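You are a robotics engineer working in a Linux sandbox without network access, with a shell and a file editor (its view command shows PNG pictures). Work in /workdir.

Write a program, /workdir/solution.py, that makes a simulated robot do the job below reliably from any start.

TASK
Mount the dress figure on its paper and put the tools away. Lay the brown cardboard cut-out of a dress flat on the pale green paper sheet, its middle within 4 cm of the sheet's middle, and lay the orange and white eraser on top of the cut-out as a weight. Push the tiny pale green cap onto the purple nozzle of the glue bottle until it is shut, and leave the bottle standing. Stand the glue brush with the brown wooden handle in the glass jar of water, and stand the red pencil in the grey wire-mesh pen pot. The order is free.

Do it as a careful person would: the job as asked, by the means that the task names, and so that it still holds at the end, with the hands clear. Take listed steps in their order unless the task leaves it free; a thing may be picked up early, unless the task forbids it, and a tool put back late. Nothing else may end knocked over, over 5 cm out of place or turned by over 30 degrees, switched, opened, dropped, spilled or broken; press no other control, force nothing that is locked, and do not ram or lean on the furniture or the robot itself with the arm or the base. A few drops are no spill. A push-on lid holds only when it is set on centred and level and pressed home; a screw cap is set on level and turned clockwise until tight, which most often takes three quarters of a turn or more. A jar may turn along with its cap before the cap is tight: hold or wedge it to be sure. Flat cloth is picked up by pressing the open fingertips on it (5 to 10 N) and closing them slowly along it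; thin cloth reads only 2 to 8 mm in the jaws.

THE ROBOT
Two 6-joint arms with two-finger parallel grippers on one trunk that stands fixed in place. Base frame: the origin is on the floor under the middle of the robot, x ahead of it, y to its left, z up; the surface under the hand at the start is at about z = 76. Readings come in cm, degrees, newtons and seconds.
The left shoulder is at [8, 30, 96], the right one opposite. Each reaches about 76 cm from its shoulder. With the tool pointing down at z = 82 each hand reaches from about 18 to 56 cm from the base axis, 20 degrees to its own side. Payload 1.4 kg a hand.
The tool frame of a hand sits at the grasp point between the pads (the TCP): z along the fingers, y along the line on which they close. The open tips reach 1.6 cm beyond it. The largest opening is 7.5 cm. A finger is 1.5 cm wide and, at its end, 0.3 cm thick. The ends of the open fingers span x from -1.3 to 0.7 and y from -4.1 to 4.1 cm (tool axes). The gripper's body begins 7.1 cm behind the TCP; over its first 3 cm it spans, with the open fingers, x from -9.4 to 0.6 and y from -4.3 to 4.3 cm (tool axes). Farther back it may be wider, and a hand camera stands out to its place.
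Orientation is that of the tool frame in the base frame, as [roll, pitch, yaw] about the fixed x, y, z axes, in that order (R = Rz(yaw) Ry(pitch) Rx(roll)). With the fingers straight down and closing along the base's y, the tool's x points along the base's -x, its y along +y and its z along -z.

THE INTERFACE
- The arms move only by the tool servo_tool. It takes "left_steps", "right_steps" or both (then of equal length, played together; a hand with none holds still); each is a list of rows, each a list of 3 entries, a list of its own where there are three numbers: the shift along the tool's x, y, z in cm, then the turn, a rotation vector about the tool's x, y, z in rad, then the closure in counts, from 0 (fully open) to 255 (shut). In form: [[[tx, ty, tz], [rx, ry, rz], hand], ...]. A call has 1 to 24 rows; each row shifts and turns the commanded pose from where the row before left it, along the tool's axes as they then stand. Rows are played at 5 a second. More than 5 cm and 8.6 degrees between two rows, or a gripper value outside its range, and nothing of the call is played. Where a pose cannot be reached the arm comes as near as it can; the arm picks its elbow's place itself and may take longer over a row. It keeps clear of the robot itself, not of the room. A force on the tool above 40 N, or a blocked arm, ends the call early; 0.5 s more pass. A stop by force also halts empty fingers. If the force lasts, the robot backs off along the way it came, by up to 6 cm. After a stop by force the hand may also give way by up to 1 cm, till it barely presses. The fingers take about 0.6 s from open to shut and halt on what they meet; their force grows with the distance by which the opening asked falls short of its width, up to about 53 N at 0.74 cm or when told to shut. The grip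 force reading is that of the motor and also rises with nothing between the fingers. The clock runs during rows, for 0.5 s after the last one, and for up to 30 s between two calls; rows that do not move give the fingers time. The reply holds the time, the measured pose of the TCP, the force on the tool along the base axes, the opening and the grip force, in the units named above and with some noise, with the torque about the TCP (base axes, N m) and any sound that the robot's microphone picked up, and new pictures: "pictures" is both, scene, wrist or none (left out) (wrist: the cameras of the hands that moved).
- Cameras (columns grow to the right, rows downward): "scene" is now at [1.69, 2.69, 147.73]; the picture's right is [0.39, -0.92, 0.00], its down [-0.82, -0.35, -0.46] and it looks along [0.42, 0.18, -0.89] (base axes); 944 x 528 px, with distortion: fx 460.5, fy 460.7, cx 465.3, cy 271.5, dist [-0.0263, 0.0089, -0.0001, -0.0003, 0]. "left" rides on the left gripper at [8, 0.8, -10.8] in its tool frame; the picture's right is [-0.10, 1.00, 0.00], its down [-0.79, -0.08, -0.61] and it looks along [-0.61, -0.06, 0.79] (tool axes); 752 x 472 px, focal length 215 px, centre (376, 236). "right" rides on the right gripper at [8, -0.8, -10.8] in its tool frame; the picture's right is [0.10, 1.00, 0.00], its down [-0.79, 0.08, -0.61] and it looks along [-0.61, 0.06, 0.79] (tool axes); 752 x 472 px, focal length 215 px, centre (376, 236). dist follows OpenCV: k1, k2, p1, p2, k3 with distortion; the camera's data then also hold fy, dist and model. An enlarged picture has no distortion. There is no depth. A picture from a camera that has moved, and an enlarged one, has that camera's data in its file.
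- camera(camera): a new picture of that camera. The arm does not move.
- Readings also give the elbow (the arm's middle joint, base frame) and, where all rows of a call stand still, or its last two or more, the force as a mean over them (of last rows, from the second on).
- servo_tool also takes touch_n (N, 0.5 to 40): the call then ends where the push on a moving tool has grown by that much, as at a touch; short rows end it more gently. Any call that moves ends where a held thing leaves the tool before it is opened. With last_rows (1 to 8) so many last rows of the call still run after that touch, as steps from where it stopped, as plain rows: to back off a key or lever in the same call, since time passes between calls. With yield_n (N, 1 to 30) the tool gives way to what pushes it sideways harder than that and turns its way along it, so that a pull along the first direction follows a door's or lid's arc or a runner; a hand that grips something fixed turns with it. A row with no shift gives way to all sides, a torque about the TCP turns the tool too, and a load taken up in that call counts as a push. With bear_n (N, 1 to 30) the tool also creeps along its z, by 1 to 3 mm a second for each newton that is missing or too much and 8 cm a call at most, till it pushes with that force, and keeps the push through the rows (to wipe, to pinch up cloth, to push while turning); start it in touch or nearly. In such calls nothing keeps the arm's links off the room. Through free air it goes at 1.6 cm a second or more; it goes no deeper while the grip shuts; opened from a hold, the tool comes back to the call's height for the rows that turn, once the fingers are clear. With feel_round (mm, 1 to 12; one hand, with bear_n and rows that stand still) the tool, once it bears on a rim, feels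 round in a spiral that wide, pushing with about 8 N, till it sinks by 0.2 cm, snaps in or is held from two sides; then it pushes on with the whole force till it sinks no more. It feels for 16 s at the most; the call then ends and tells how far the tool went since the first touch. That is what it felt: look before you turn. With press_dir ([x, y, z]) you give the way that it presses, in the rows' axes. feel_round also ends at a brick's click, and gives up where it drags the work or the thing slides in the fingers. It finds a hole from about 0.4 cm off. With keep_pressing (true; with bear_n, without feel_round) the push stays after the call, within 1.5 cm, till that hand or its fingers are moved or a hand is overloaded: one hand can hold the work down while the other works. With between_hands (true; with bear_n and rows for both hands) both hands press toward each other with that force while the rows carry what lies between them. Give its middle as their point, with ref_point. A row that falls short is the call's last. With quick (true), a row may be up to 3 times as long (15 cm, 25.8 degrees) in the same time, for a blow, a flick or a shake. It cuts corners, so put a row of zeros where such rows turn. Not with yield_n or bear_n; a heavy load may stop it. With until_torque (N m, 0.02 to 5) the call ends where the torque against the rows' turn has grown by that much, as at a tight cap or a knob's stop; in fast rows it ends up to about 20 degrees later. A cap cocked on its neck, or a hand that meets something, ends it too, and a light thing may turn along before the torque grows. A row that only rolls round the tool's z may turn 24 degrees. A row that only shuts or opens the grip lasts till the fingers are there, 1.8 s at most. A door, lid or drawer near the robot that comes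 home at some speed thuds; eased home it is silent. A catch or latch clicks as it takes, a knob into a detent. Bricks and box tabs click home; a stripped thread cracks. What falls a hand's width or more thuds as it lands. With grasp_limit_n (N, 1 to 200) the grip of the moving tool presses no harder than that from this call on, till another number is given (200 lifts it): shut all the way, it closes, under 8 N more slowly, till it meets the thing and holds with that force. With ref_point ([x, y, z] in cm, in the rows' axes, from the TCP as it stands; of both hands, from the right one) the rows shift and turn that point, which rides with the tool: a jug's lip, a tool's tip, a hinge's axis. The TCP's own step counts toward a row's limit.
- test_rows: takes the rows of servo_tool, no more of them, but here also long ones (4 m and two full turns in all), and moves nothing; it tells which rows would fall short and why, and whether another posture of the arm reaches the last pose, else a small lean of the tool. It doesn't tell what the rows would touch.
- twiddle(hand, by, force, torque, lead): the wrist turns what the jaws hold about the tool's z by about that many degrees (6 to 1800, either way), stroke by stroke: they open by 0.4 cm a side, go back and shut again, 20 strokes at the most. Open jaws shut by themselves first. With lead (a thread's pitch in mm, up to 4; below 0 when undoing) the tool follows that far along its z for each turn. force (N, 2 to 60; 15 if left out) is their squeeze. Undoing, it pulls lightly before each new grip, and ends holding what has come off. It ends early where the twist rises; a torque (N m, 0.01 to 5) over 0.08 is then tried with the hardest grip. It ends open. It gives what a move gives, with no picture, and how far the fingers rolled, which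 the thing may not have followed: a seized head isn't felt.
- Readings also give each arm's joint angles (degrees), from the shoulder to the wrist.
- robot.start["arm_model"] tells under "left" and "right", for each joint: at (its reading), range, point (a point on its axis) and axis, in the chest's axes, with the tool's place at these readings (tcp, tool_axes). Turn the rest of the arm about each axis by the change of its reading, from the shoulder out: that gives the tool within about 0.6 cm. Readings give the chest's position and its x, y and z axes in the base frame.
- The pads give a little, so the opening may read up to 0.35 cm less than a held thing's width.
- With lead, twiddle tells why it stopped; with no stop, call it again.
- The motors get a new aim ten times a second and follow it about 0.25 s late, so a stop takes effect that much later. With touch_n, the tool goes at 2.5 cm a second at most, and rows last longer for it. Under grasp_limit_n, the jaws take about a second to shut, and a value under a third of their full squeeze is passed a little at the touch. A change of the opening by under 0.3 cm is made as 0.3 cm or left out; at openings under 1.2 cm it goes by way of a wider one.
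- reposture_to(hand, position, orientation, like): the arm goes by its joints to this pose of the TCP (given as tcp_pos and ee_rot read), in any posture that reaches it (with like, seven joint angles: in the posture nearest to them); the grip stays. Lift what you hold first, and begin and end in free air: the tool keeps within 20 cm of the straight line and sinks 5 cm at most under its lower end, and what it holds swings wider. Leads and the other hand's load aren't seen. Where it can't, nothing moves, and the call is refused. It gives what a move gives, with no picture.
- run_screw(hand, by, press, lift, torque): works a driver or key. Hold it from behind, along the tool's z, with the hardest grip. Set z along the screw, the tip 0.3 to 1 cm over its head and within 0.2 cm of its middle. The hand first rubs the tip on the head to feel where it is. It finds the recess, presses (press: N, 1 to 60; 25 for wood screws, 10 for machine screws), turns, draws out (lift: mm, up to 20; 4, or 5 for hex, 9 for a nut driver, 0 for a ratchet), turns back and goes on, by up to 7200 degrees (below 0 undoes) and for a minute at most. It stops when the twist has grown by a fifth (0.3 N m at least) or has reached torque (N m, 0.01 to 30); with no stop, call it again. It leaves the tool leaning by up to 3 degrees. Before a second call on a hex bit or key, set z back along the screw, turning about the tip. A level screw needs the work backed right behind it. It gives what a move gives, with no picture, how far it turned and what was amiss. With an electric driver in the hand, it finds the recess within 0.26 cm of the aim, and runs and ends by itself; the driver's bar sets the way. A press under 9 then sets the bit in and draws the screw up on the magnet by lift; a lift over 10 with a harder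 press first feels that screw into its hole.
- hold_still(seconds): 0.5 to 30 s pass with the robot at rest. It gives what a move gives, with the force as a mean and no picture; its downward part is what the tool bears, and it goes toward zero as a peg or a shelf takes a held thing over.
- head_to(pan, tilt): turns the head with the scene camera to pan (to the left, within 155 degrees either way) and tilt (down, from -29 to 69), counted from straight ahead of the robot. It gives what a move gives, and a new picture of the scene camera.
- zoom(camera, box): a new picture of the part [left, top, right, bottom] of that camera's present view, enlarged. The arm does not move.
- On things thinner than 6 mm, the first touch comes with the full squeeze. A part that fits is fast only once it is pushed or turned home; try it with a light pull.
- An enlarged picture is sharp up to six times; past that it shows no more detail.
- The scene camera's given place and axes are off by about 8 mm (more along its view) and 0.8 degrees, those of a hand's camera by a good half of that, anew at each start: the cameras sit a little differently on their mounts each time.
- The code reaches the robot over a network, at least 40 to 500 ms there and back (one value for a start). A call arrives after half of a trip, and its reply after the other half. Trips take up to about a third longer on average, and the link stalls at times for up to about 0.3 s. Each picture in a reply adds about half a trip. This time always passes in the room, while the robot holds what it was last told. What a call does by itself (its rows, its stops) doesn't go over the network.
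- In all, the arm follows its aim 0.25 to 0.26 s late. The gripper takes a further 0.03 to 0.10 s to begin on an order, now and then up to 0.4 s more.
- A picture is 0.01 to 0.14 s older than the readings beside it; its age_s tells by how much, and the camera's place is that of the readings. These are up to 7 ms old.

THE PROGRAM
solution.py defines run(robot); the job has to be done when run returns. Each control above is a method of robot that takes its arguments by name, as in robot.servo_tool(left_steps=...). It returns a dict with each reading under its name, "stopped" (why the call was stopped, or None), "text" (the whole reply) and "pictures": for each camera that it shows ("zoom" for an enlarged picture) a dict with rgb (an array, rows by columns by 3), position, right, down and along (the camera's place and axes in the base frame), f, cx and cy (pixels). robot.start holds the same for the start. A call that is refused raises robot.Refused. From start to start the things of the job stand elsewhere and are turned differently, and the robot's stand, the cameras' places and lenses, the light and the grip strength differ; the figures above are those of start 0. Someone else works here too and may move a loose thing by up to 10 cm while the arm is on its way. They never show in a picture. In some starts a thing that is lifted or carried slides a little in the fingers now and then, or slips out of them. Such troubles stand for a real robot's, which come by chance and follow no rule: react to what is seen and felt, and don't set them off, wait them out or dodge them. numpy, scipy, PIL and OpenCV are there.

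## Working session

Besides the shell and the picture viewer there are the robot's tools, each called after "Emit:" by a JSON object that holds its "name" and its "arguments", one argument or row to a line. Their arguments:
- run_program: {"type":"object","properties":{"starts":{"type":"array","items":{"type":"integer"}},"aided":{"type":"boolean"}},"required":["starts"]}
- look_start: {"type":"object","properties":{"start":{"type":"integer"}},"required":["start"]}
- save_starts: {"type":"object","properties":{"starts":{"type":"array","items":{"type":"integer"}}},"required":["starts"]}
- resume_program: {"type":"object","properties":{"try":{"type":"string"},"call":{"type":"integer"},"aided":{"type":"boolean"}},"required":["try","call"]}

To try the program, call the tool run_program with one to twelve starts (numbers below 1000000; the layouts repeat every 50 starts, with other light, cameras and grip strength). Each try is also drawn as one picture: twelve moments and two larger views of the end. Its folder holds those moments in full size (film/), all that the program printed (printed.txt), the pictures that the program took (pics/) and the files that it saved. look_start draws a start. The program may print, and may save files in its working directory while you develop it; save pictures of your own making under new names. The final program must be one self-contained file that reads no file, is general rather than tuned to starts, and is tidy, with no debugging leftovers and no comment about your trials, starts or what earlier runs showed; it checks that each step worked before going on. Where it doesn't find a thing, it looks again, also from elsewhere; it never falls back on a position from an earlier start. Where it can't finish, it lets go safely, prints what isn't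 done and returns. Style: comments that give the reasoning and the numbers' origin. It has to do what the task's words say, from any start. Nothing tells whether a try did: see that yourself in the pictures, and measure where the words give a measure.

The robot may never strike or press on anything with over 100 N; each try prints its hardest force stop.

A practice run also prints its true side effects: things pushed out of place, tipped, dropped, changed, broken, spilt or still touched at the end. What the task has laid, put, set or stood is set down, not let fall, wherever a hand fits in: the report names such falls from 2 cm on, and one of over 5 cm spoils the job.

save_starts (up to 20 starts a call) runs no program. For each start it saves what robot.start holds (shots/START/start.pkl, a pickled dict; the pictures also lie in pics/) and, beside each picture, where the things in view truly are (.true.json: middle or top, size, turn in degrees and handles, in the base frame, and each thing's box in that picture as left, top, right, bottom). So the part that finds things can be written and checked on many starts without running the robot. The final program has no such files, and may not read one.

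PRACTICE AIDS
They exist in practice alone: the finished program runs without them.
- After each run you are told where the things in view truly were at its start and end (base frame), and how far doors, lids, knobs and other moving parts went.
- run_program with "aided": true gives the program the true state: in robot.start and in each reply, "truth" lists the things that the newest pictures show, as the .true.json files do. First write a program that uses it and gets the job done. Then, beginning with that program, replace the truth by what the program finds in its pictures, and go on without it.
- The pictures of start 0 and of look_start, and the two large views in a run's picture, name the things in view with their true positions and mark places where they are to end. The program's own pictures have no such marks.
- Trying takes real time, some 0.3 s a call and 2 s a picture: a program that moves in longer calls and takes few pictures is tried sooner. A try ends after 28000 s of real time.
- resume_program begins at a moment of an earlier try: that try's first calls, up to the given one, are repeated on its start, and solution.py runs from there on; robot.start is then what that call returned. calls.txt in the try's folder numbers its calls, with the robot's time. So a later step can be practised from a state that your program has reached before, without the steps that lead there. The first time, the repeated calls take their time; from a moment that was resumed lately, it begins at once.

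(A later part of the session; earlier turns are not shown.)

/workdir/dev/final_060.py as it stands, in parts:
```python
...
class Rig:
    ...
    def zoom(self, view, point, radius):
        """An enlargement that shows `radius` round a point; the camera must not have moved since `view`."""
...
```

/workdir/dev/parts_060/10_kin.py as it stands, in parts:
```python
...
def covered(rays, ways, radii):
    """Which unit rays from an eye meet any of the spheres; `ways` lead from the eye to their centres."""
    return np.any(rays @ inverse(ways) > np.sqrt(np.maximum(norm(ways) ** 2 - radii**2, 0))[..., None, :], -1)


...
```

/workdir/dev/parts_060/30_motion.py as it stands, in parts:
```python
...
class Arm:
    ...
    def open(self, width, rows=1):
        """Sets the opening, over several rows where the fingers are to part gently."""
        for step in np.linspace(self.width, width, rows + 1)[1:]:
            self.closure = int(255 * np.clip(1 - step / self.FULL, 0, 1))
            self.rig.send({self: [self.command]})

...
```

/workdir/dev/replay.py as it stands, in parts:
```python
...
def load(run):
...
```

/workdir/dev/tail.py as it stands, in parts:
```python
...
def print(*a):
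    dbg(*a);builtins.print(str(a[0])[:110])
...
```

View /workdir/dev/ends_061.png

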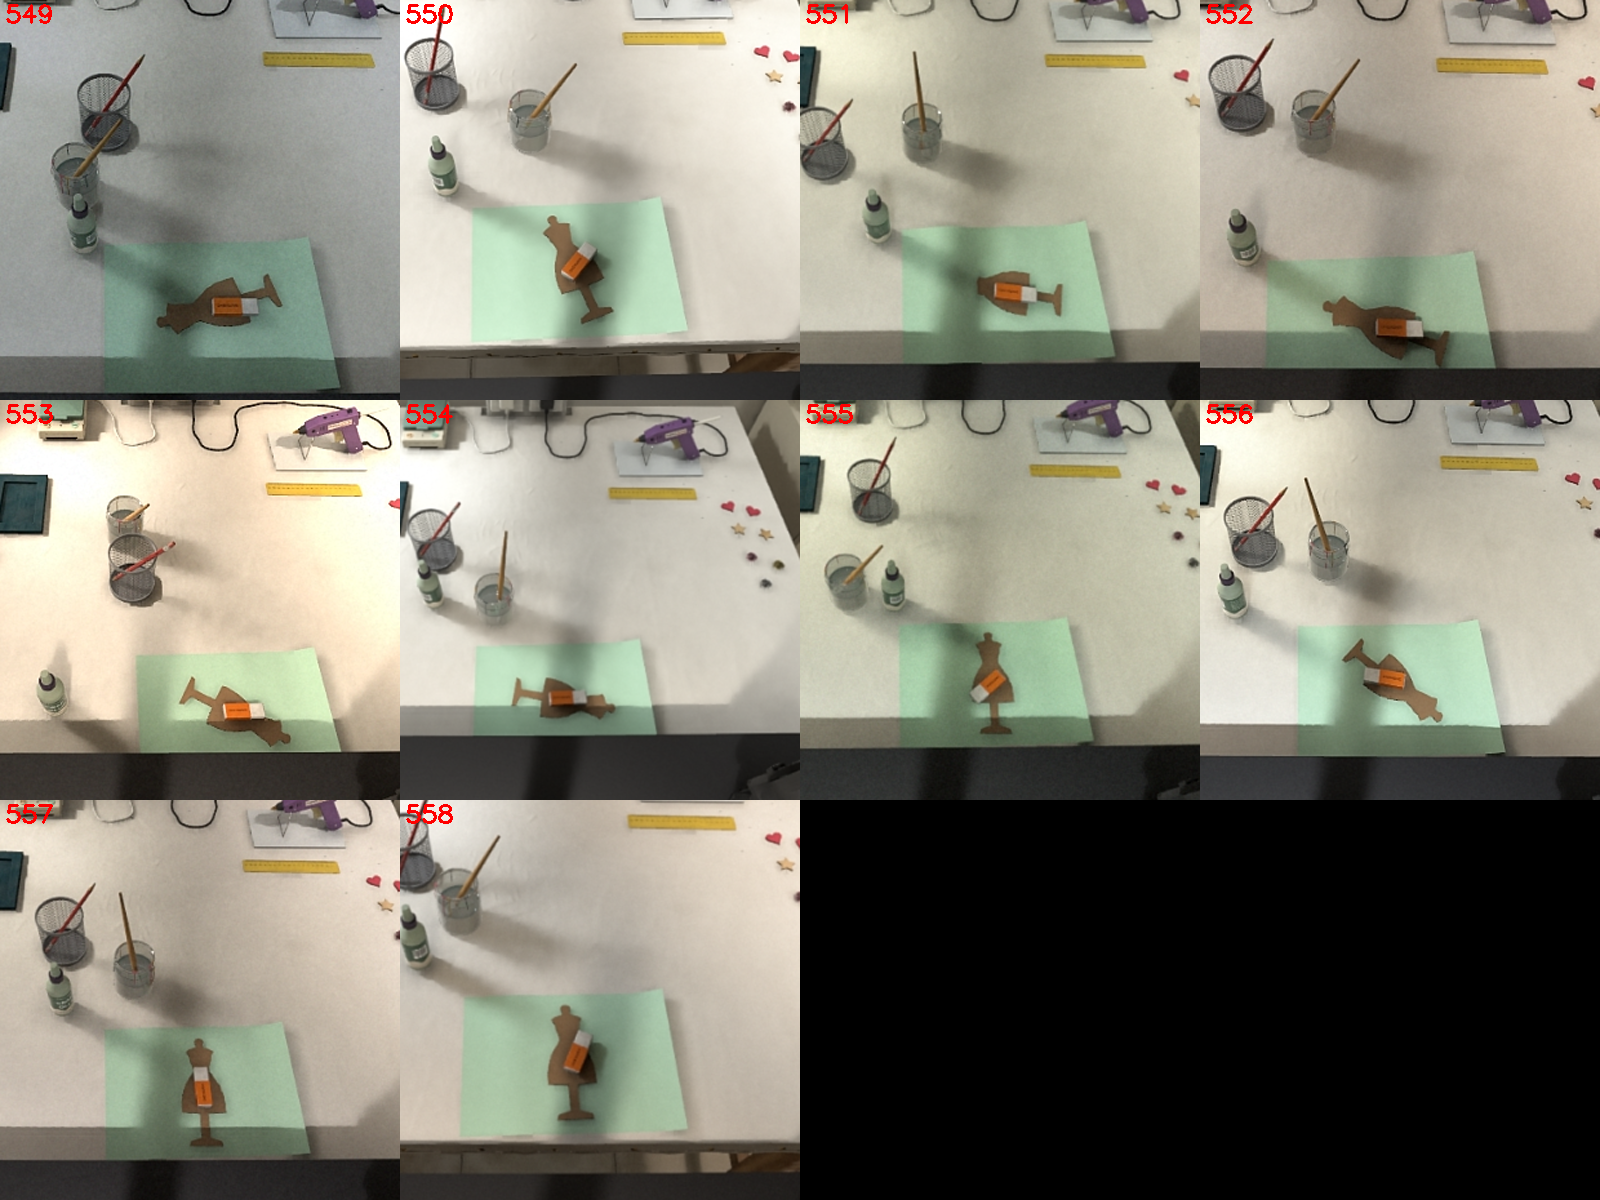

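```bash
cd /workdir; ls runs/061_start551/pics | grep png | head -75 | tr '\n' ' '; echo; sed -n 28,95p runs/061_start551/calls.txt | awk '{printf "%s@%s:%s ", $1,$2,$4}'; ls runs/061_start551/film
```

```text
000_left.png 000_right.png 000_scene.png 003_left.png 004_right.png 007_left.png 008_right.png 012_left.png 013_right.png 015_left.png 016_right.png 019_left.png 020_right.png 023_scene.png 032_right.png 041_scene.png 044_scene.png 053_scene.png 058_left.png 059_zoom.png 081_scene.png 085_left.png 086_right.png 088_left.png 089_right.png 093_left.png 094_right.png 097_left.png 098_right.png 100_left.png 101_right.png 108_left.png 109_zoom.png 126_scene.png 129_left.png 130_right.png 133_left.png 134_right.png 137_left.png 138_right.png 141_left.png 142_right.png 144_left.png 145_right.png 151_left.png 152_zoom.png 160_left.png 163_scene.png 171_scene.png 175_left.png 176_zoom.png 184_left.png 185_zoom.png 190_left.png 191_zoom.png 201_scene.png 204_left.png 213_left.png 214_zoom.png 215_scene.png 222_scene.png 223_left.png 224_zoom.png 230_scene.png 233_left.png 242_left.png 243_zoom.png 244_scene.png 251_scene.png 252_left.png 253_zoom.png 259_scene.png 
28@54.0:servo_tool 29@57.9:servo_tool 30@59.7:servo_tool 31@63.5:servo_tool 32@63.6:camera 33@65.5:servo_tool 34@66.8:servo_tool 35@66.9:camera 36@68.0:servo_tool 37@68.9:servo_tool 38@70.9:servo_tool 39@72.4:servo_tool 40@76.5:servo_tool 41@79.9:servo_tool 42@80.0:camera 43@81.2:servo_tool 44@85.6:servo_tool 45@89.6:servo_tool 46@89.6:camera 47@89.7:zoom 48@91.1:servo_tool 49@92.9:servo_tool 50@94.0:servo_tool 51@95.2:servo_tool 52@96.3:servo_tool 53@97.5:servo_tool 54@101.0:servo_tool 55@103.0:servo_tool 56@105.4:servo_tool 57@106.8:servo_tool 58@107.7:servo_tool 59@108.7:servo_tool 60@113.0:servo_tool 61@117.2:servo_tool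 62@117.9:reposture_to 63@118.7:reposture_to 64@118.7:camera 65@122.5:servo_tool 66@125.1:servo_tool 67@125.1:camera 68@125.2:camera 69@129.4:servo_tool 70@129.4:camera 71@129.5:camera 72@133.3:servo_tool 73@136.9:servo_tool 74@136.9:camera 75@137.0:camera 76@140.6:servo_tool 77@140.6:camera 78@140.7:camera 79@143.7:servo_tool 80@143.7:camera 81@143.8:camera 82@148.8:servo_tool 83@150.2:servo_tool 84@154.4:servo_tool 85@158.3:servo_tool 86@158.4:camera 87@158.4:zoom 88@159.8:servo_tool 89@161.0:servo_tool 90@162.8:servo_tool 91@164.1:servo_tool 92@165.3:servo_tool 93@169.0:servo_tool 94@171.7:servo_tool 95@173.0:servo_tool 00_0s.png
01_29s.png
02_64s.png
03_80s.png
04_96s.png
05_133s.png
06_169s.png
07_233s.png
08_268s.png
09_321s.png
10_381s.png
11_392s.png
```

```bash
cd /workdir; cat > /tmp/m.py <<'E'
import cv2,numpy as np,sys
run='/workdir/runs/061_start551/pics/'
t=[]
for n in ['023','041','044','053','081','126','163','171','201','222','230','259']:
    im=cv2.imread(run+n+'_scene.png')
    c=cv2.resize(im[270:440,470:680],(399,323),interpolation=cv2.INTER_CUBIC);cv2.putText(c,n,(5,22),0,0.8,(0,0,255),2);t.append(c)
cv2.imwrite('/workdir/dev/m551.png',np.vstack([np.hstack(t[i:i+4]) for i in range(0,12,4)]))
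E
python3 /tmp/m.py
```

```text
(no output)
```

View /workdir/dev/m551.png

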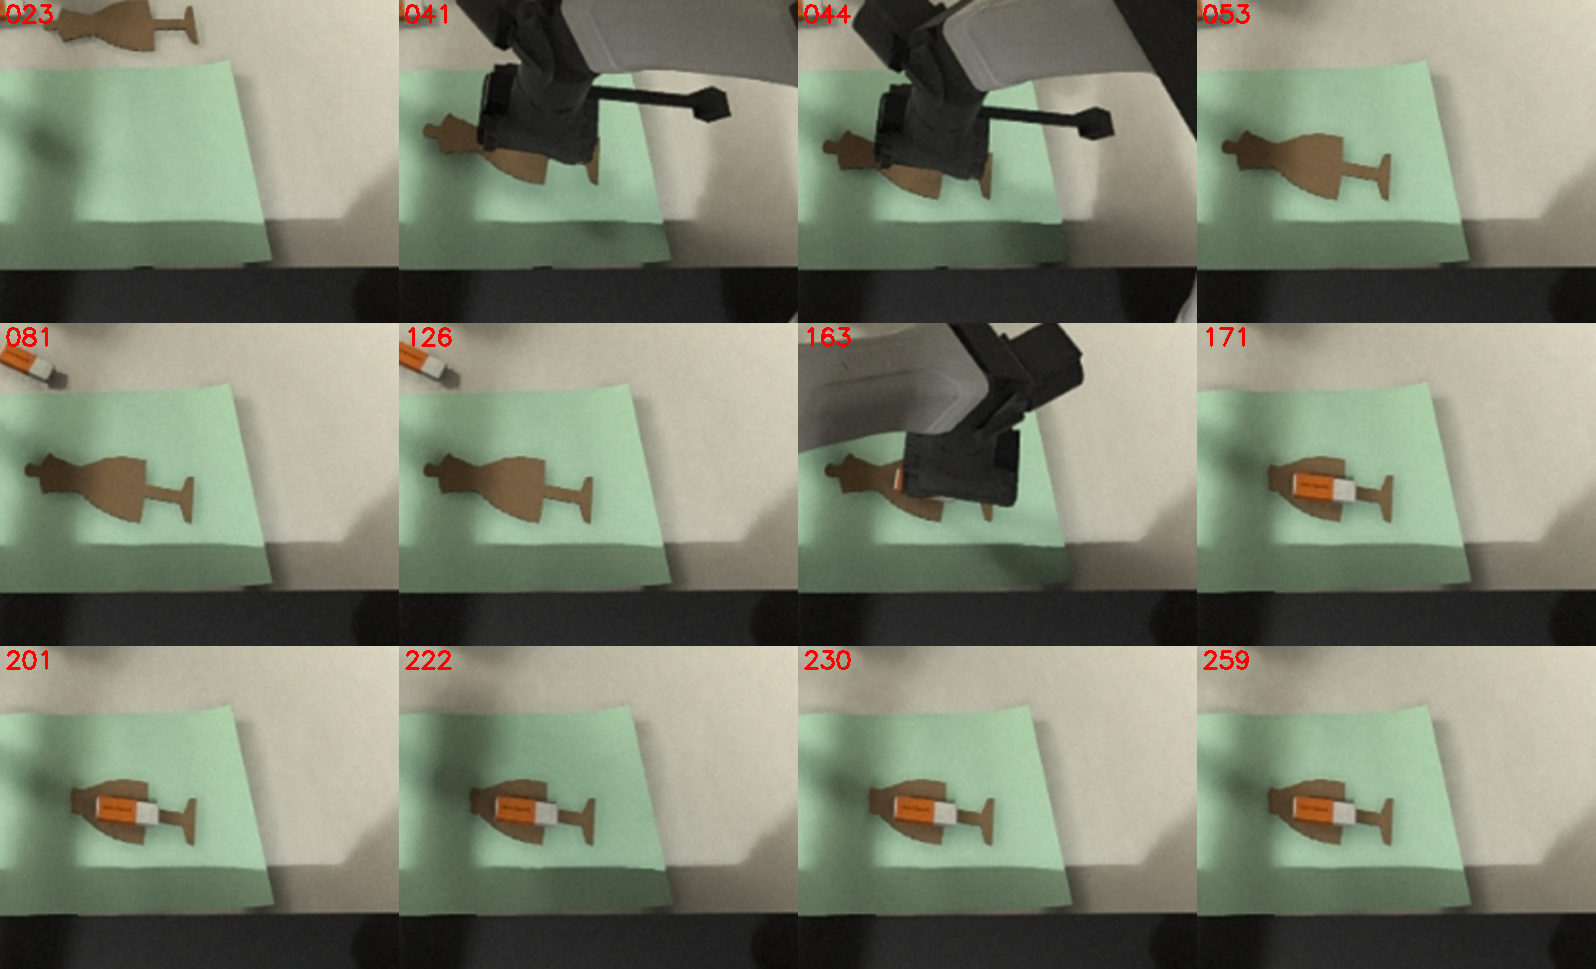

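```bash
cd /workdir
cat > dev/covered.py <<'E'
# brown area on the sheet in the last head picture of each try, and the figure's lie
import glob,json,cv2,numpy as np,sys,os
rows=[]
for run in sorted(glob.glob('/workdir/runs/0*')):
    if not os.path.isdir(run) or int(os.path.basename(run)[:3])<int(sys.argv[1]): continue
    ps=sorted(glob.glob(run+'/pics/*_scene.png'))
    if len(ps)<8: continue
    im=cv2.imread(ps[-1]).astype(np.float32);c=json.load(open(ps[-1][:-4]+'.json'))
    if not rows and len(sys.argv)>2: print(c)
    R=np.array([c['right'],c['down'],c['along']]);p=np.array(c['position'])
    s=0.15;x,y=np.meshgrid(np.arange(0,55,s),np.arange(-45,20,s),indexing='ij');P=np.stack([x,y,0*x+76.2],-1)
    q=(P-p)@R.T;u=q[...,:2]/q[...,2:];r2=(u**2).sum(-1,keepdims=True);d=c.get('dist',[0]*5);u=u*(1+d[0]*r2+d[1]*r2**2)
    f=c.get('f',c.get('fx'));top=cv2.remap(im,(u[...,0]*f+c['cx']).astype('f4'),(u[...,1]*c.get('fy',f)+c['cy']).astype('f4'),1)
    L=np.log(top+3);g=L[...,1]-(L[...,0]+L[...,2])/2;w=L[...,2]-L[...,0];ok=L.mean(-1)>np.log(90)
    g-=np.median(g[ok&(x>42)]);w-=np.median(w[ok&(x>42)])
    sheet=((g>0.08)&(w<0.1)&(L.mean(-1)>np.log(45))).astype('u1');sheet=cv2.morphologyEx(sheet,cv2.MORPH_OPEN,np.ones((7,7)))
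    n,lab,st,_=cv2.connectedComponentsWithStats(sheet);k=1+st[1:,4].argmax();hull=cv2.convexHull(np.argwhere(lab==k)[:,::-1].astype('i4'));m=np.zeros_like(sheet);cv2.fillConvexPoly(m,hull,1)
    brown=(m>0)&((w>0.2)|(g<0.02))&(L.mean(-1)>np.log(30));brown=cv2.morphologyEx(brown.astype('u1'),cv2.MORPH_OPEN,np.ones((3,3)))>0
    xy=P[brown][:,:2]
    if len(xy)<50: continue
    e,v=np.linalg.eigh(np.cov(xy.T));a=np.degrees(np.arctan2(v[1,1],v[0,1]))%180;t=(xy-xy.mean(0))@v[:,1]
    rows.append((os.path.basename(run),len(xy)*s*s,a,np.percentile(t,99.5)-np.percentile(t,.5)))
    os.makedirs('/tmp/tops',exist_ok=True);i,j=((xy.mean(0)-[0,-45])/s).astype(int);cv2.imwrite('/tmp/tops/'+rows[-1][0]+'.png',cv2.getRectSubPix(top,(160,140),(float(j),float(i)))[::-1,::-1])
print(len(rows),'tries; lie (deg from x) histogram',np.histogram([abs(r[2]-90) for r in rows],[0,15,25,35,50,70,91])[0],'(0 = along y)')
for r in sorted(rows,key=lambda r:r[3])[:24]: print(r[0],*np.round(r[1:],1))
T=[]
for r in sorted(rows,key=lambda r:r[3])[:40]:
    c=cv2.resize(cv2.imread('/tmp/tops/'+r[0]+'.png'),(200,175));cv2.putText(c,r[0].replace('_start',' '),(3,15),0,0.5,(0,0,255),1);T.append(c)
while len(T)%8:T.append(0*T[0])
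cv2.imwrite('/workdir/dev/covered.png',np.vstack([np.hstack(T[i:i+8]) for i in range(0,len(T),8)]))
E
python3 dev/covered.py 23 v
```

```text
{'position': [2.85, -0.0, 148.31], 'right': [-0.0004, -1.0, 0.0], 'down': [-0.8474, 0.0004, -0.5309], 'along': [0.5309, -0.0002, -0.8474], 'f': 339.5, 'cx': 465.3, 'cy': 271.5, 'fy': 339.6, 'dist': [-0.0263, 0.0089, -0.0001, -0.0003, 0], 'model': 'radial', 'age_s': 0.104}
179 tries; lie (deg from x) histogram [19 25 20 23 24 68] (0 = along y)
026_start368 4.5 11.6 3.6
026_start379 12.5 15.1 4.9
030_start302 11.4 56.8 5.9
053_start529 17.2 40.0 6.8
032_start429 12.0 42.0 7.3
037_start479 17.2 39.9 7.4
033_start429 15.9 45.0 7.4
056_start529 18.9 44.4 7.7
052_start527 19.2 41.2 7.8
032_start427 24.3 34.4 8.4
033_start427 24.3 35.2 8.5
025_start327 25.2 39.7 8.7
036_start477 29.3 35.9 9.1
030_start336 16.6 51.3 12.1
061_start551 45.6 79.1 12.2
032_start433 53.3 92.1 14.7
061_start549 58.0 104.9 16.0
038_start490 55.6 39.3 16.1
032_start404 47.2 90.4 16.2
033_start442 54.3 37.8 16.2
060_start543 57.2 118.8 16.2
026_start334 55.7 98.8 16.2
051_start513 56.7 119.2 16.2
052_start522 56.7 178.8 16.3[ WARN:0@0.083] global loadsave.cpp:1063 imwrite_ Unsupported depth image for selected encoder is fallbacked to CV_8U.
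```

View /workdir/dev/covered.png

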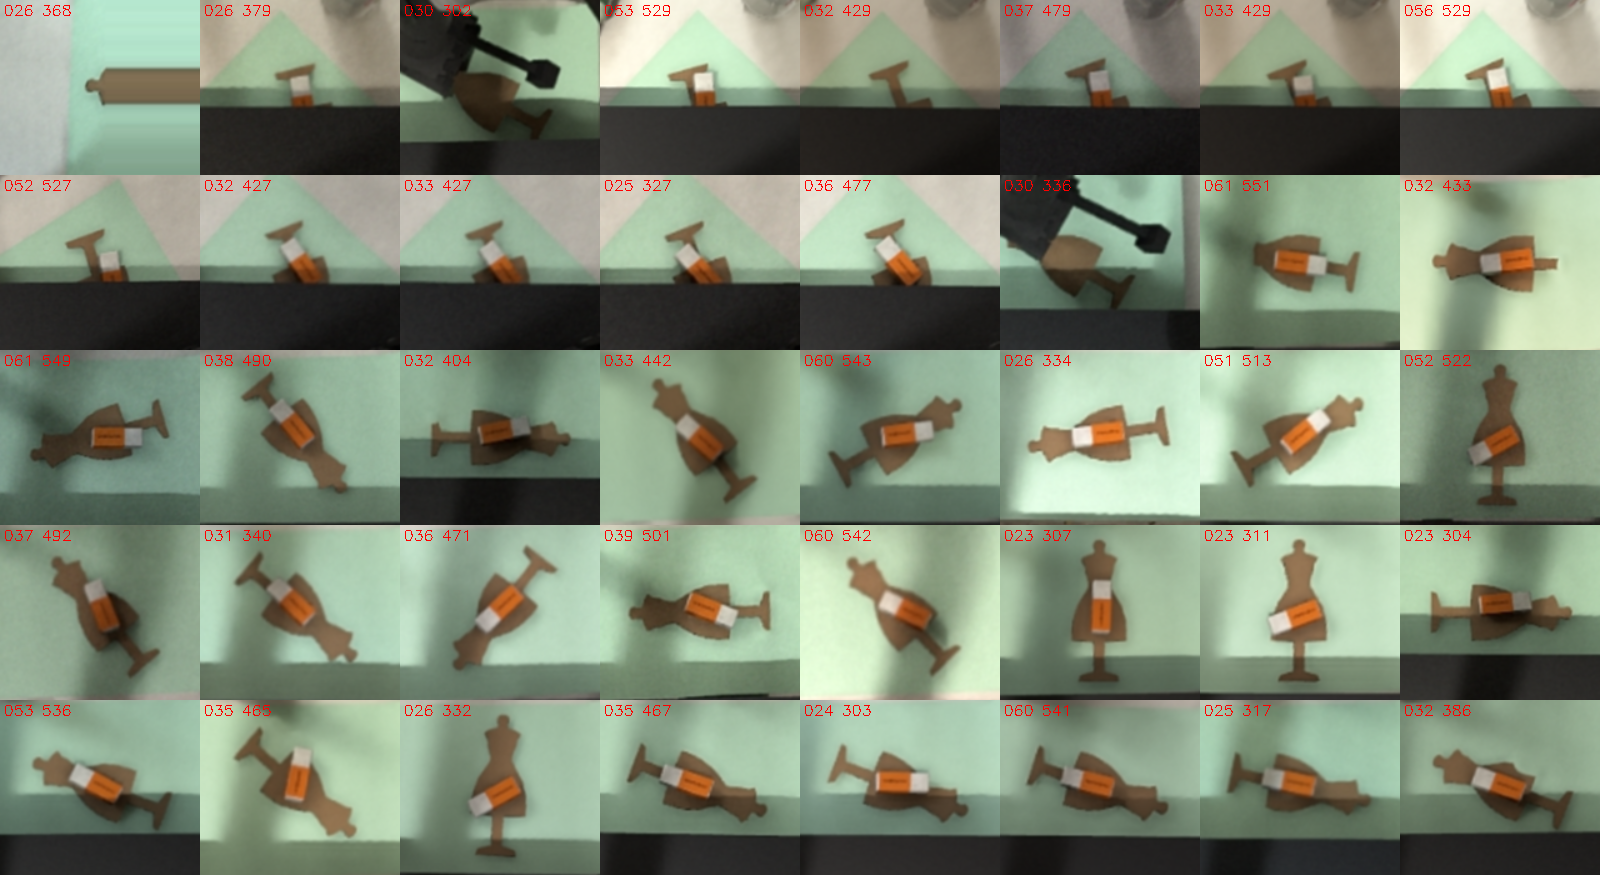

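```bash
cd /workdir; cat >> dev/covered.py <<'E'
T=[]
for r in sorted(rows,key=lambda r:abs(r[2]-90))[:39]+[r for r in rows if r[0].endswith('521')][:1]:
    c=cv2.resize(cv2.imread('/tmp/tops/'+r[0]+'.png'),(200,175));cv2.putText(c,r[0].replace('_start',' ')+' %d'%abs(r[2]-90),(3,15),0,0.5,(0,0,255),1);T.append(c)
while len(T)%8:T.append(0*T[0])
cv2.imwrite('/workdir/dev/covered2.png',np.vstack([np.hstack(T[i:i+8]) for i in range(0,len(T),8)]))
E
python3 dev/covered.py 23 >/dev/null 2>&1; sed -n 1,208p dev/parts/25_see.py | grep -n -i "sheet\|curl" ; grep -n -i "curl\|sheet" dev/parts/40_scout.py dev/parts/28_body.py
```

```text
100:            # Of the sheet only a corner may show: then it is where it plainly is not that tells its long side.
101:            missing = 0.7 * (inner < 0.2) if edge.colour == "sheet" else 0
147:SHEET = 14.75, 10.5                     # half its length and width
153:    "sheet": Shape([slab("sheet", [(-SHEET[0], SHEET[1]), SHEET], 0.1, 0.1, 80)], [], 0.25, np.pi, True,
dev/parts/40_scout.py:132:                    if thing.name == "sheet" and thing.p is not None and thing.p[0] < EDGE + 5:
dev/parts/40_scout.py:197:        A hand's camera sees too little of the sheet, and takes shadows for glass or mesh.
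dev/parts/40_scout.py:199:        if thing.shape.edges[0].colour not in ("sheet", "grey"):
```

View /workdir/dev/covered2.png

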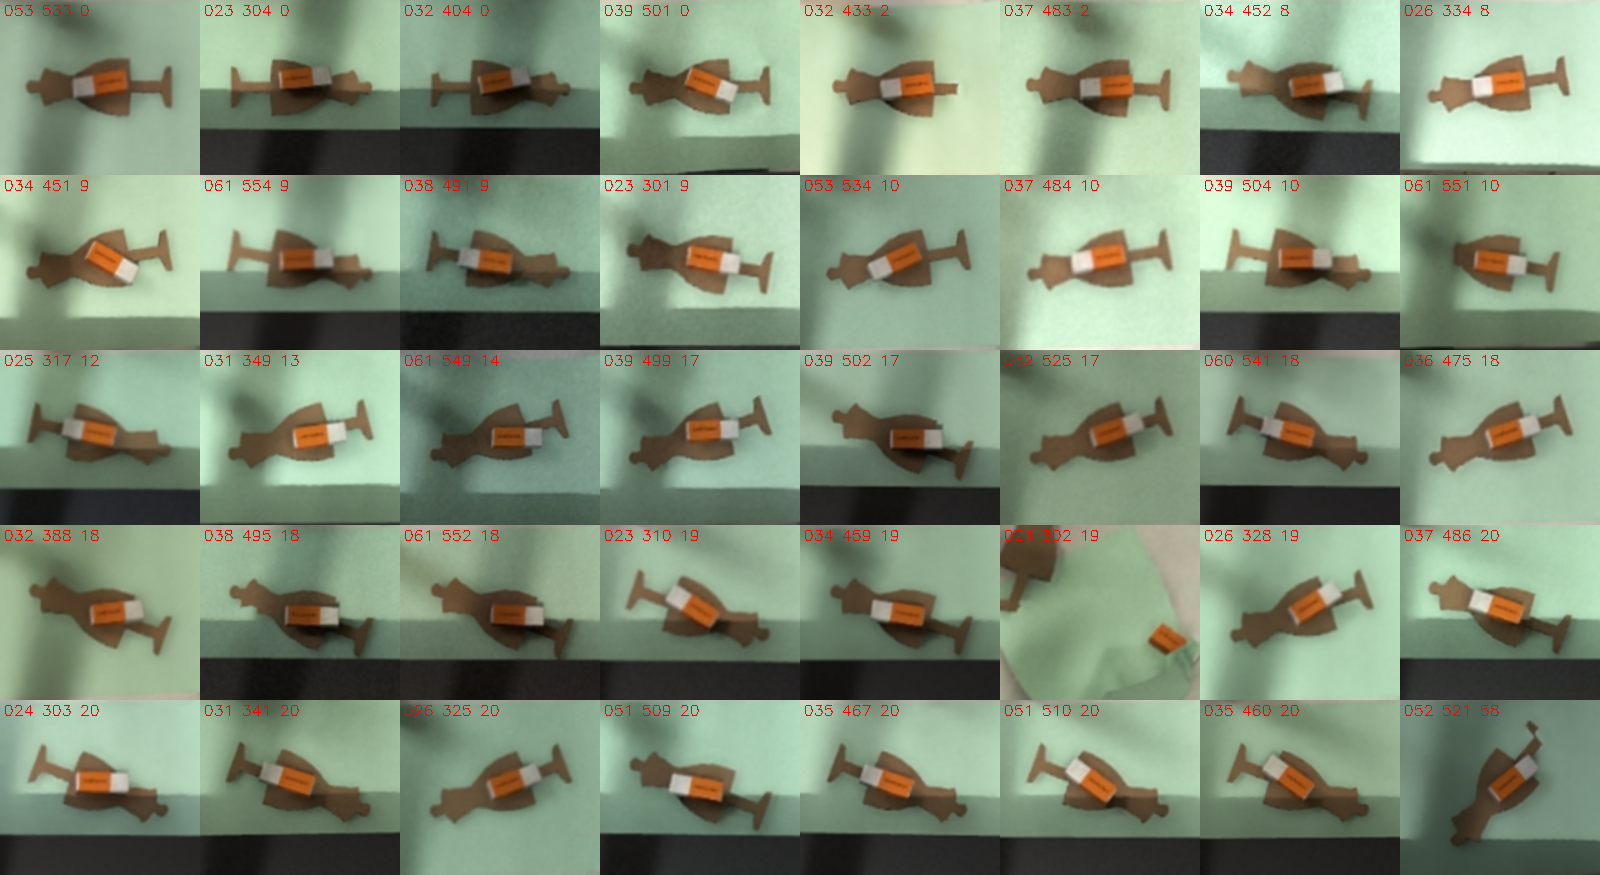

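```bash
cd /workdir; sed -n 96,150p runs/061_start551/calls.txt | awk '{printf "%s@%s:%s ", $1,$2,$4}'; echo; cat runs/061_start551/pics/163_scene.json; sed -n 1,222p dev/parts/30_motion.py
```

```text
96@174.0:servo_tool 97@174.9:servo_tool 98@179.1:servo_tool 99@183.0:servo_tool 100@183.8:reposture_to 101@184.5:reposture_to 102@184.6:camera 103@188.3:servo_tool 104@191.0:servo_tool 105@191.1:camera 106@191.2:camera 107@195.3:servo_tool 108@195.4:camera 109@195.5:camera 110@199.4:servo_tool 111@202.9:servo_tool 112@203.0:camera 113@203.1:camera 114@206.6:servo_tool 115@206.7:camera 116@206.8:camera 117@209.8:servo_tool 118@209.8:camera 119@209.9:camera 120@214.5:servo_tool 121@215.7:servo_tool 122@219.8:servo_tool 123@223.6:servo_tool 124@223.6:camera 125@223.7:zoom 126@225.3:servo_tool 127@227.1:servo_tool 128@230.8:servo_tool 129@232.6:servo_tool 130@235.8:servo_tool 131@237.2:servo_tool 132@237.2:camera 133@239.0:servo_tool 134@240.6:servo_tool 135@240.6:camera 136@241.6:servo_tool 137@242.6:servo_tool 138@244.5:servo_tool 139@246.1:servo_tool 140@250.3:servo_tool 141@254.2:servo_tool 142@254.3:camera 143@255.3:servo_tool 144@260.1:servo_tool 145@264.5:servo_tool 146@264.5:camera 147@264.6:zoom 148@266.2:servo_tool 149@268.2:servo_tool 150@269.4:servo_tool 
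{"position": [2.83, 0.0, 148.29], "right": [0.001, -1.0, 0.0], "down": [-0.8485, -0.0009, -0.5292], "along": [0.5292, 0.0005, -0.8485], "f": 393.1, "cx": 465.3, "cy": 271.5, "fy": 393.2, "dist": [-0.0263, 0.0089, -0.0001, -0.0003, 0], "model": "radial", "age_s": 0.049}

# ---------------------------------------------------------------- moving the arms

class Arm:
    """One arm. `motors` are its readings; `q` and `pose` are corrected by the calibration.

    Each joint acts as a spring toward its command, against dry friction. So a command is put
    ahead by the joint's play in the direction of travel, and further ahead to make a force.
    """

    PLAY = rad([0.2, 0.65, 0.4, 0.3, 0.35, 0.3])            # measured by reversing each joint
    STICKY = [(1, rad(0.7)), (0, rad(0.35)), (2, rad(0.5))]     # joints, and the least moves that they follow
    STIFFNESS = np.array([8e3, 8e3, 8e3, 1e3, 1e3, 1e3])    # N cm per radian, measured by pressing on the table
    FULL = 7.5                                              # the largest opening

    def __init__(self, rig, side):
        start = rig.robot.start
        self.rig, self.side = rig, side
        self.nominal = Chain(start, side)                           # as the robot reckons
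        self.chain, self.offset = Chain(start, side), np.zeros(6)   # as calibrated
        self.motors = self.command = self.nominal.read(start, side)
        p, R = self.nominal.pose(self.motors)
        eye, axes = camera_pose(start["pictures"][side])
        self.mount = R.T @ (eye - p), R.T @ axes
        self.closure, self.anchored = 0, False

    @property
    def q(self):
        return self.motors + self.offset

    @property
    def pose(self):
        return self.chain.pose(self.q)

    @property
    def width(self):
        return self.rig.reply[self.side + "_width"]

    def commands(self, path, pace):
        """One command for each row along the joint waypoints, eased in and out.

        At pace 1 a row is 4 cm or 7 degrees (the limits are 5 cm and 8.6 degrees).
        """
        path = np.vstack([self.motors, np.reshape(path, (-1, 6)) - self.offset])
        dense = np.vstack([path[:1]] + [np.linspace(a, b, 13)[1:] for a, b in zip(path, path[1:])])
        p, R = self.chain.pose(dense)
        turns = np.maximum(norm(rotvec(inverse(R[:-1]) @ R[1:])), np.abs(np.diff(dense, axis=0)).max(1))
        length = np.r_[0, np.cumsum(np.maximum(norm(np.diff(p, axis=0)) / 4, turns / rad(7)) / pace + 1e-9)]
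        shares = np.r_[0.45, np.ones(int(length[-1] + 0.2)), 0.6, 0.25]
        marks = np.r_[0, np.cumsum(shares)] / shares.sum() * length[-1]
        aims = np.column_stack([np.interp(marks, length, joint) for joint in dense.T])
        commands, lead = [], np.zeros(6)        # a joint that is to stand still is left slack, so that it cannot jerk
        for before, aim in zip(aims, aims[1:]):
            pull = np.clip(np.abs(aim - before) / rad(0.05), 0, 1)
            lead = lead + pull * (self.PLAY * np.sign(aim - before) - lead)
            commands.append(aim + lead)
        return commands

    def rows(self, commands):
        """The rows that lead through the commands; a step too long for one row is split."""
        chain = [self.command]
        for command in commands:
            (a, b), (A, B) = self.chain.pose(np.array([chain[-1], command]))
            count = 1 + int(max(norm(b - a) / 4.8, norm(rotvec(A.T @ B)) / rad(8.3)))
            chain += list(np.linspace(chain[-1], command, count + 1)[1:])
        p, R = self.chain.pose(np.array(chain))
        shifts, turns = apply(inverse(R[:-1]), np.diff(p, axis=0)), rotvec(inverse(R[:-1]) @ R[1:])
        return [[shift.tolist(), turned.tolist(), self.closure] for shift, turned in zip(shifts, turns)]

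    def anchor(self):
        """Gives the command as a whole pose: rows are relative, and each stop sets it anew, by a little."""
        p, R = self.nominal.pose(self.command)
        self.rig.call(self.rig.robot.reposture_to, hand=self.side, position=p.tolist(),
                      orientation=Rotation.from_matrix(R).as_euler("xyz", degrees=True).tolist(),
                      like=list(self.rig.reply[self.side + "_joint angles"]))
        self.anchored = True

    def travel(self, space, q, pace=1.0):
        self.rig.send({self: self.commands(space.route(self.q, q), pace)}, rest=1)

    def reach(self, p, R):
        q = self.chain.solve(p, R)
        if not np.isfinite(q).all():
            raise Trouble("the arm cannot reach along its way")
        return q

    def slide(self, goal, R=None, pace=0.4):
        """Moves the TCP in a straight line, at the attitude R or else the present one."""
        p, now = self.pose
        line = np.linspace(p, goal, 2 + int(norm(goal - p) / 1.5))[1:]
        self.rig.send({self: self.commands(self.reach(line, now if R is None else R), pace)})

    def inch(self, goal, R=None, pace=0.3):
        """A short, exact move. A heavy joint that would move too little to break free is left alone,
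        and the lighter ones make up for it, which turns the tool by a degree or two.
        """
        q, free = self.reach(goal, self.pose[1] if R is None else R), np.array([1, 1, 1, 1, 1, 0])
        for joint, least in self.STICKY:
            if abs(q[joint] - self.q[joint]) < least:
                q[joint], free[joint] = self.q[joint], 0
                J = self.chain.jacobian(q)[:3] * free
                q += J.T @ np.linalg.solve(J @ J.T + 25 * np.eye(3), goal - self.chain.pose(q)[0])
        self.rig.send({self: self.commands(q, pace)})

    def settle(self, goal, across, upward):
        """Trims what friction leaves of the TCP's error, till it is within the two tolerances."""
        for _ in range(4):
            miss = goal - self.pose[0]
            if abs(miss[2]) > upward:
                self.inch(goal)
            elif norm(miss[:2]) > across:
                self.inch(goal - miss[2] * UP)

    def lead(self, force):
        """How far each joint's command must be ahead for the tool to push with a force."""
        return force @ self.chain.jacobian(self.q)[:3] / self.STIFFNESS

    def bear(self, force):
        """Makes the hand, where it is, bear down with this force."""
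        self.rig.send({self: list(np.linspace(self.command, self.motors + self.lead(-force * UP), 5)[1:])})

    def touch_down(self, goal, R, beyond=1.6):
        """Lowers to `goal` and on by up to `beyond` till the hand meets something, and bears on that with 4 N.

        A step is what 2 N bend the arm by, but no less than friction leaves; lagging by one is a touch.
        """
        step = np.clip(self.chain.jacobian(self.q)[2] @ self.lead(2 * UP), 0.3, 0.4)
        for depth in np.arange(step, beyond + step / 2, step):
            self.slide(goal - depth * UP, R, 0.12)
            if self.pose[0][2] > goal[2] - depth + 0.9 * step:
                return self.bear(4)

    def lift_off(self):
        """Rises from a touch to 0.5 to 2 mm above it. Friction swallows such small moves, so the aim creeps on.

        The joints are left leaning downward on their friction, so that nothing wedges the hand further up.
        """
        (p, R), aim = self.pose, 0.08
        for _ in range(8):
            rise = self.pose[0][2] - p[2]
            if not 0.05 < rise < 0.2:
                self.slide(p + aim * UP, R, 0.1)
                aim += 0.04 * np.sign(0.12 - rise)
        self.bear(1)

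    def push(self, q, force):
        """Presses straight down with `force` from the posture q, or till the robot stops it, then lets up."""
        pressed = q - self.offset + self.lead(-force * UP)
        with contextlib.suppress(Trouble):
            self.rig.send({self: list(np.linspace(self.command, pressed, 9)[1:])}, rest=2)
        self.bear(0)

    def open(self, width, rows=1):
        """Sets the opening, over several rows where the fingers are to part gently."""
        for step in np.linspace(self.width, width, rows + 1)[1:]:
            self.closure = int(255 * np.clip(1 - step / self.FULL, 0, 1))
            self.rig.send({self: [self.command]})

    def shut(self, squeeze):
        self.closure = 255
        self.rig.send({self: [self.command]}, rest=3, grasp_limit_n=squeeze)


class Rig:
    """The robot with its calibration: plays commands and takes pictures."""

    def __init__(self, robot):
        self.robot, self.reply, self.heard = robot, robot.start, []
        self.arms = [Arm(self, "left"), Arm(self, "right")]
        self.eye = np.array(robot.start["pictures"]["scene"]["position"])
        self.calibration = Calibration(self.arms)

    def note(self, reply):
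        self.reply = reply
        self.heard.append(reply.get("heard") or "")
        for arm in self.arms:
            arm.motors = arm.nominal.read(reply, arm.side)

    def call(self, move, **arguments):
        """Makes a move and notes its readings; a move that is refused or cut short is trouble."""
        try:
            self.note(move(**arguments))
        except self.robot.Refused as refusal:
            raise Trouble(refusal) from None
        if self.reply["stopped"] or "out of reach" in self.reply["text"]:
            for arm in self.arms:       # the robot has put its commands back to where the arms are
                arm.command, arm.anchored = arm.motors, False
            raise Trouble(self.reply["stopped"] or "a pose was out of reach")

    def send(self, commands, rest=0, **options):
        """Plays each arm's commands, all arms together, then `rest` still rows."""
        rows = {arm: arm.rows(own) for arm, own in commands.items()}
        count = max(map(len, rows.values())) + rest
        for arm, own in rows.items():
            own += [[[0, 0, 0], [0, 0, 0], arm.closure]] * (count - len(own))
        for part in np.array_split(np.arange(count), -(-count // 24)):
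            steps = {arm.side + "_steps": own[part[0]:part[-1] + 1] for arm, own in rows.items()}
            self.call(self.robot.servo_tool, **steps, **options)
        for arm, own in commands.items():
            arm.command = own[-1]

    def view(self, picture, arm=None, white=None):
        if arm:
            return View(picture, lambda view: self.calibration.hand_camera_pose(arm, view.motors + view.sag),
                        arm, white)
        given = camera_pose(picture)
        return View(picture, lambda view: self.calibration.scene_pose(given), white=white)

    def look(self, arm=None):
        """A picture from an arm's hand, or else from the head."""
        camera = arm.side if arm else "scene"
        return self.view(self.robot.camera(camera=camera)["pictures"][camera], arm)

    def zoom(self, view, point, radius):
        """An enlargement that shows `radius` round a point; the camera must not have moved since `view`."""
        half = np.clip(view.f[0] * radius / norm(point - view.p), view.size[1] / 12, view.size[1] / 2)
        half = half * view.size / view.size[1]
        middle = np.clip(view.project(point), half, view.size - half)
        reply = self.robot.zoom(camera=view.arm.side if view.arm else "scene",
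                                box=np.rint(np.r_[middle - half, middle + half]).astype(int).tolist())
        return self.view(reply["pictures"]["zoom"], view.arm, view.white)
```

```bash
cd /workdir
cat > solution.py <<'E'
import numpy as np
def show(robot,r,tag):
    robot.zoom(camera="scene",box=[470,290,680,408])
    t=r.get('truth') or []
    print(tag,r['left_tcp_pos'],r['left_ee_rot'],r['left_width'],r['left_wrist_force'])
    for x in (t if isinstance(t,list) else t.values()):
        if any(k in str(x.get('name')) for k in ('cut-out','sheet','eraser')): print('    ',{k:v for k,v in x.items() if k not in('box',)})
def run(robot):
    Z=[0,0,0]
    r=robot.servo_tool(left_steps=[[Z,Z,255]],pictures='scene');show(robot,r,'held');w=r['left_width']
    for d in (0.7,1.4):
        c=int(255*(1-(w+d)/7.5));r=robot.servo_tool(left_steps=[[Z,Z,c]],pictures='scene');show(robot,r,'open %.1f'%d)
    r=robot.servo_tool(left_steps=[[[0,0,-0.2],Z,c]]*5,pictures='scene');show(robot,r,'rise 1')
    r=robot.servo_tool(left_steps=[[[0,0,-1.5],Z,c]]*4,pictures='scene');show(robot,r,'rise 7')
E
```

```text
(no output)
```

Emit:
{"name": "resume_program", "arguments": {
  "try": "061_start551",
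  "call": 135,
  "aided": true
}}

```text
start 551: the program ran to its end; ended at 247 s after 10 calls; force stops 0; side effects: none; picture: runs/062_start551/film.png
truly, at the start (base frame, cm): cardboard dress cut-out middle [45.0, -15.0, 76.2], turned 0.0 degrees; green paper sheet middle [29.0, -12.0, 76.2], its own corners [[18.1, 2.6, 76.1], [18.9, -27.0, 77.0], [39.9, -26.3, 77.4], [39.1, 3.1, 76.1]], 100% lying open; eraser middle [46.7, -1.3, 76.6], turned -86.0 degrees; glue bottle middle [38.4, 6.5, 82.4], turned 68.0 degrees; glue brush middle [37.9, 39.9, 76.6], turned 162.0 degrees; brush water jar middle [55.1, -0.4, 80.4], turned 126.0 degrees; pencil middle [29.0, 30.3, 76.4], turned 18.0 degrees; pen pot middle [52.6, 16.6, 80.9], turned -63.0 degrees; masking tape roll middle [60.0, 35.0, 76.9], turned -90.0 degrees; glue bottle cap middle [33.0, 10.0, 77.1], turned -90.0 degrees; rolled paper rose middle [52.0, -53.5, 76.6], turned -90.0 degrees; rolled paper rose middle [58.5, -52.5, 76.6], turned -90.0 degrees; cardboard base middle [29.9, 59.8, 76.5], turned 0.0 degrees; rolled paper rose middle [56.5, -57.5, 76.6], turned -90.0 degrees; photo frame middle [72.6, 26.6, 76.5], turned -90.0 degrees; lake photo middle [51.5, 61.5, 76.1], its own corners [[46.3, 64.1, 76.0], [47.1, 57.7, 76.0], [56.7, 58.9, 76.0], [55.9, 65.3, 76.0]], 100% lying open
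truly, at the end (base frame, cm): cardboard dress cut-out middle [28.9, -12.3, 76.2], turned -10.0 degrees; green paper sheet middle [29.0, -12.1, 76.1], its own corners [[18.1, 2.4, 76.1], [19.0, -27.1, 77.1], [40.0, -26.4, 77.4], [39.1, 3.1, 76.1]], 100% lying open; eraser middle [28.4, -14.1, 76.9], turned -98.0 degrees; glue bottle middle [38.4, 6.5, 82.4], turned 68.0 degrees; glue brush middle [37.9, 39.9, 76.6], turned 162.0 degrees; brush water jar middle [55.1, -0.4, 80.4], turned 126.0 degrees; pencil middle [29.0, 30.3, 76.4], turned 18.0 degrees; pen pot middle [52.6, 16.6, 80.9], turned -63.0 degrees; glue bottle cap middle [33.0, 10.0, 77.1], turned -90.0 degrees
truly, parts that move: glue gun stand turns from 0 (shut) to 95 (open) degrees: 0.2 at the start, 0.2 to 0.2 on the way, 0.2 at the end; printer power key slides from 0 (shut) to 2 (open) mm: -0 at the start, -0 to -0 on the way, -0 at the end; glue stick in the gun slides from 0 (shut) to 52 (open) mm: 0 at the start, 0 to 0 on the way, 0 at the end
 'cardboard dress cut-out', 'centre': [29.0, -12.5, 76.2], 'size': [6.7, 17.2, 0.3], 'yaw': -10.0, 'tilt': 0, 'foot_top_z': [76.0, 76.4]}
     {'name': 'green paper sheet', 'centre': [29.1, -12.1, 76.1], 'corners': [[40.0, -26.4, 77.5], [39.1, 3.0, 76.1], [18.1, 2.4, 76.1], [19.0, -27.2, 77.0]], 'top_z': 77.5, 'own_corners': [[18.1, 2.4, 76.1], [19.0, -27.2, 77.0], [40.0, -26.4, 77.5], [39.1, 3.0, 76.1]], 'lies_open': 1.0}
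     {'name': 'eraser', 'centre': [28.5, -14.2, 76.9], 'size': [6.2, 2.2, 1.2], 'yaw': -98.0, 'tilt': 0, 'foot_top_z': [76.4, 77.5]}
open 1.4 [29.03, -12.48, 78.15] [-176.8, 10.5, 80.8] 3.56 [1.3, -1.8, 2.1]
     {'name': 'cardboard dress cut-out', 'centre': [29.0, -12.5, 76.2], 'size': [6.7, 17.2, 0.3], 'yaw': -10.0, 'tilt': 0, 'foot_top_z': [76.0, 76.4]}
     {'name': 'green paper sheet', 'centre': [29.1, -12.2, 76.1], 'corners': [[40.0, -26.5, 77.4], [39.1, 3.0, 76.1], [18.1, 2.4, 76.1], [19.0, -27.2, 77.1]], 'top_z': 77.4, 'own_corners': [[18.1, 2.4, 76.1], [19.0, -27.2, 77.1], [40.0, -26.5, 77.4], [39.1, 3.0, 76.1]], 'lies_open': 1.0}
     {'name': 'eraser', 'centre': [28.5, -14.2, 76.9], 'size': [6.2, 2.2, 1.2], 'yaw': -98.0, 'tilt': 0, 'foot_top_z': [76.4, 77.5]}
rise 1 [29.02, -12.27, 78.22] [-176.6, 10.3, 80.9] 3.56 [0.0, 0.5, -0.1]
     {'name': 'cardboard dress cut-out', 'centre': [28.9, -12.3, 76.2], 'size': [6.7, 17.2, 0.3], 'yaw': -10.0, 'tilt': 0, 'foot_top_z': [76.0, 76.4]}
     {'name': 'green paper sheet', 'centre': [29.0, -12.1, 76.1], 'corners': [[40.0, -26.4, 77.4], [39.1, 3.1, 76.1], [18.1, 2.4, 76.1], [19.0, -27.1, 77.0]], 'top_z': 77.4, 'own_corners': [[18.1, 2.4, 76.1], [19.0, -27.1, 77.0], [40.0, -26.4, 77.4], [39.1, 3.1, 76.1]], 'lies_open': 1.0}
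     {'name': 'eraser', 'centre': [28.4, -14.1, 76.9], 'size': [6.2, 2.2, 1.2], 'yaw': -98.0, 'tilt': 0, 'foot_top_z': [76.4, 77.5]}
rise 7 [29.27, -10.81, 83.42] [-175.6, 9.0, 81.2] 3.56 [-0.6, 0.0, -1.8]
     {'name': 'cardboard dress cut-out', 'centre': [28.9, -12.3, 76.2], 'size': [6.7, 17.2, 0.3], 'yaw': -10.0, 'tilt': 0, 'foot_top_z': [76.0, 76.4]}
     {'name': 'green paper sheet', 'centre': [29.0, -12.1, 76.1], 'corners': [[40.0, -26.4, 77.4], [39.1, 3.1, 76.1], [18.1, 2.4, 76.1], [19.0, -27.1, 77.1]], 'top_z': 77.4, 'own_corners': [[18.1, 2.4, 76.1], [19.0, -27.1, 77.1], [40.0, -26.4, 77.4], [39.1, 3.1, 76.1]], 'lies_open': 1.0}
     {'name': 'eraser', 'centre': [28.4, -14.1, 76.9], 'size': [6.2, 2.2, 1.2], 'yaw': -98.0, 'tilt': 0, 'foot_top_z': [76.4, 77.5]}
```

```bash
cd /workdir; head -5 runs/062_start551/printed.txt | cut -c1-260; ls runs/062_start551/pics | grep png; python3 - <<'E'
import cv2,glob,numpy as np
f=sorted(glob.glob('/workdir/runs/062_start551/pics/*zoom.png'))[-5:]
t=[cv2.resize(cv2.imread(x),(520,291)) for x in f];t.append(0*t[0])
cv2.imwrite('/workdir/dev/m551.png',np.vstack([np.hstack(t[:3]),np.hstack(t[3:])]))
E
```

```text
held [28.98, -12.34, 78.18] [-176.8, 10.6, 80.9] 2.17 [-0.9, 0.6, 1.5]
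     {'name': 'cardboard dress cut-out', 'centre': [29.0, -12.6, 76.2], 'size': [6.7, 17.2, 0.3], 'yaw': -11.0, 'tilt': 0, 'foot_top_z': [76.0, 76.4]}
     {'name': 'green paper sheet', 'centre': [29.1, -12.2, 76.1], 'corners': [[40.0, -26.5, 77.4], [39.1, 3.0, 76.1], [18.1, 2.4, 76.1], [19.0, -27.2, 77.0]], 'top_z': 77.4, 'own_corners': [[18.1, 2.4, 76.1], [19.0, -27.2, 77.0], [40.0, -26.5, 77.4], [39.1, 3.
     {'name': 'eraser', 'centre': [28.5, -14.3, 77.0], 'size': [6.2, 2.2, 1.2], 'yaw': -101.0, 'tilt': 0, 'foot_top_z': [76.4, 77.6]}
open 0.7 [28.95, -12.36, 78.18] [-176.6, 10.3, 80.9] 2.85 [-2.2, 4.4, 1.2]
165_scene.png
166_scene.png
167_zoom.png
168_scene.png
169_zoom.png
170_scene.png
171_zoom.png
172_scene.png
173_zoom.png
174_scene.png
175_zoom.png
```

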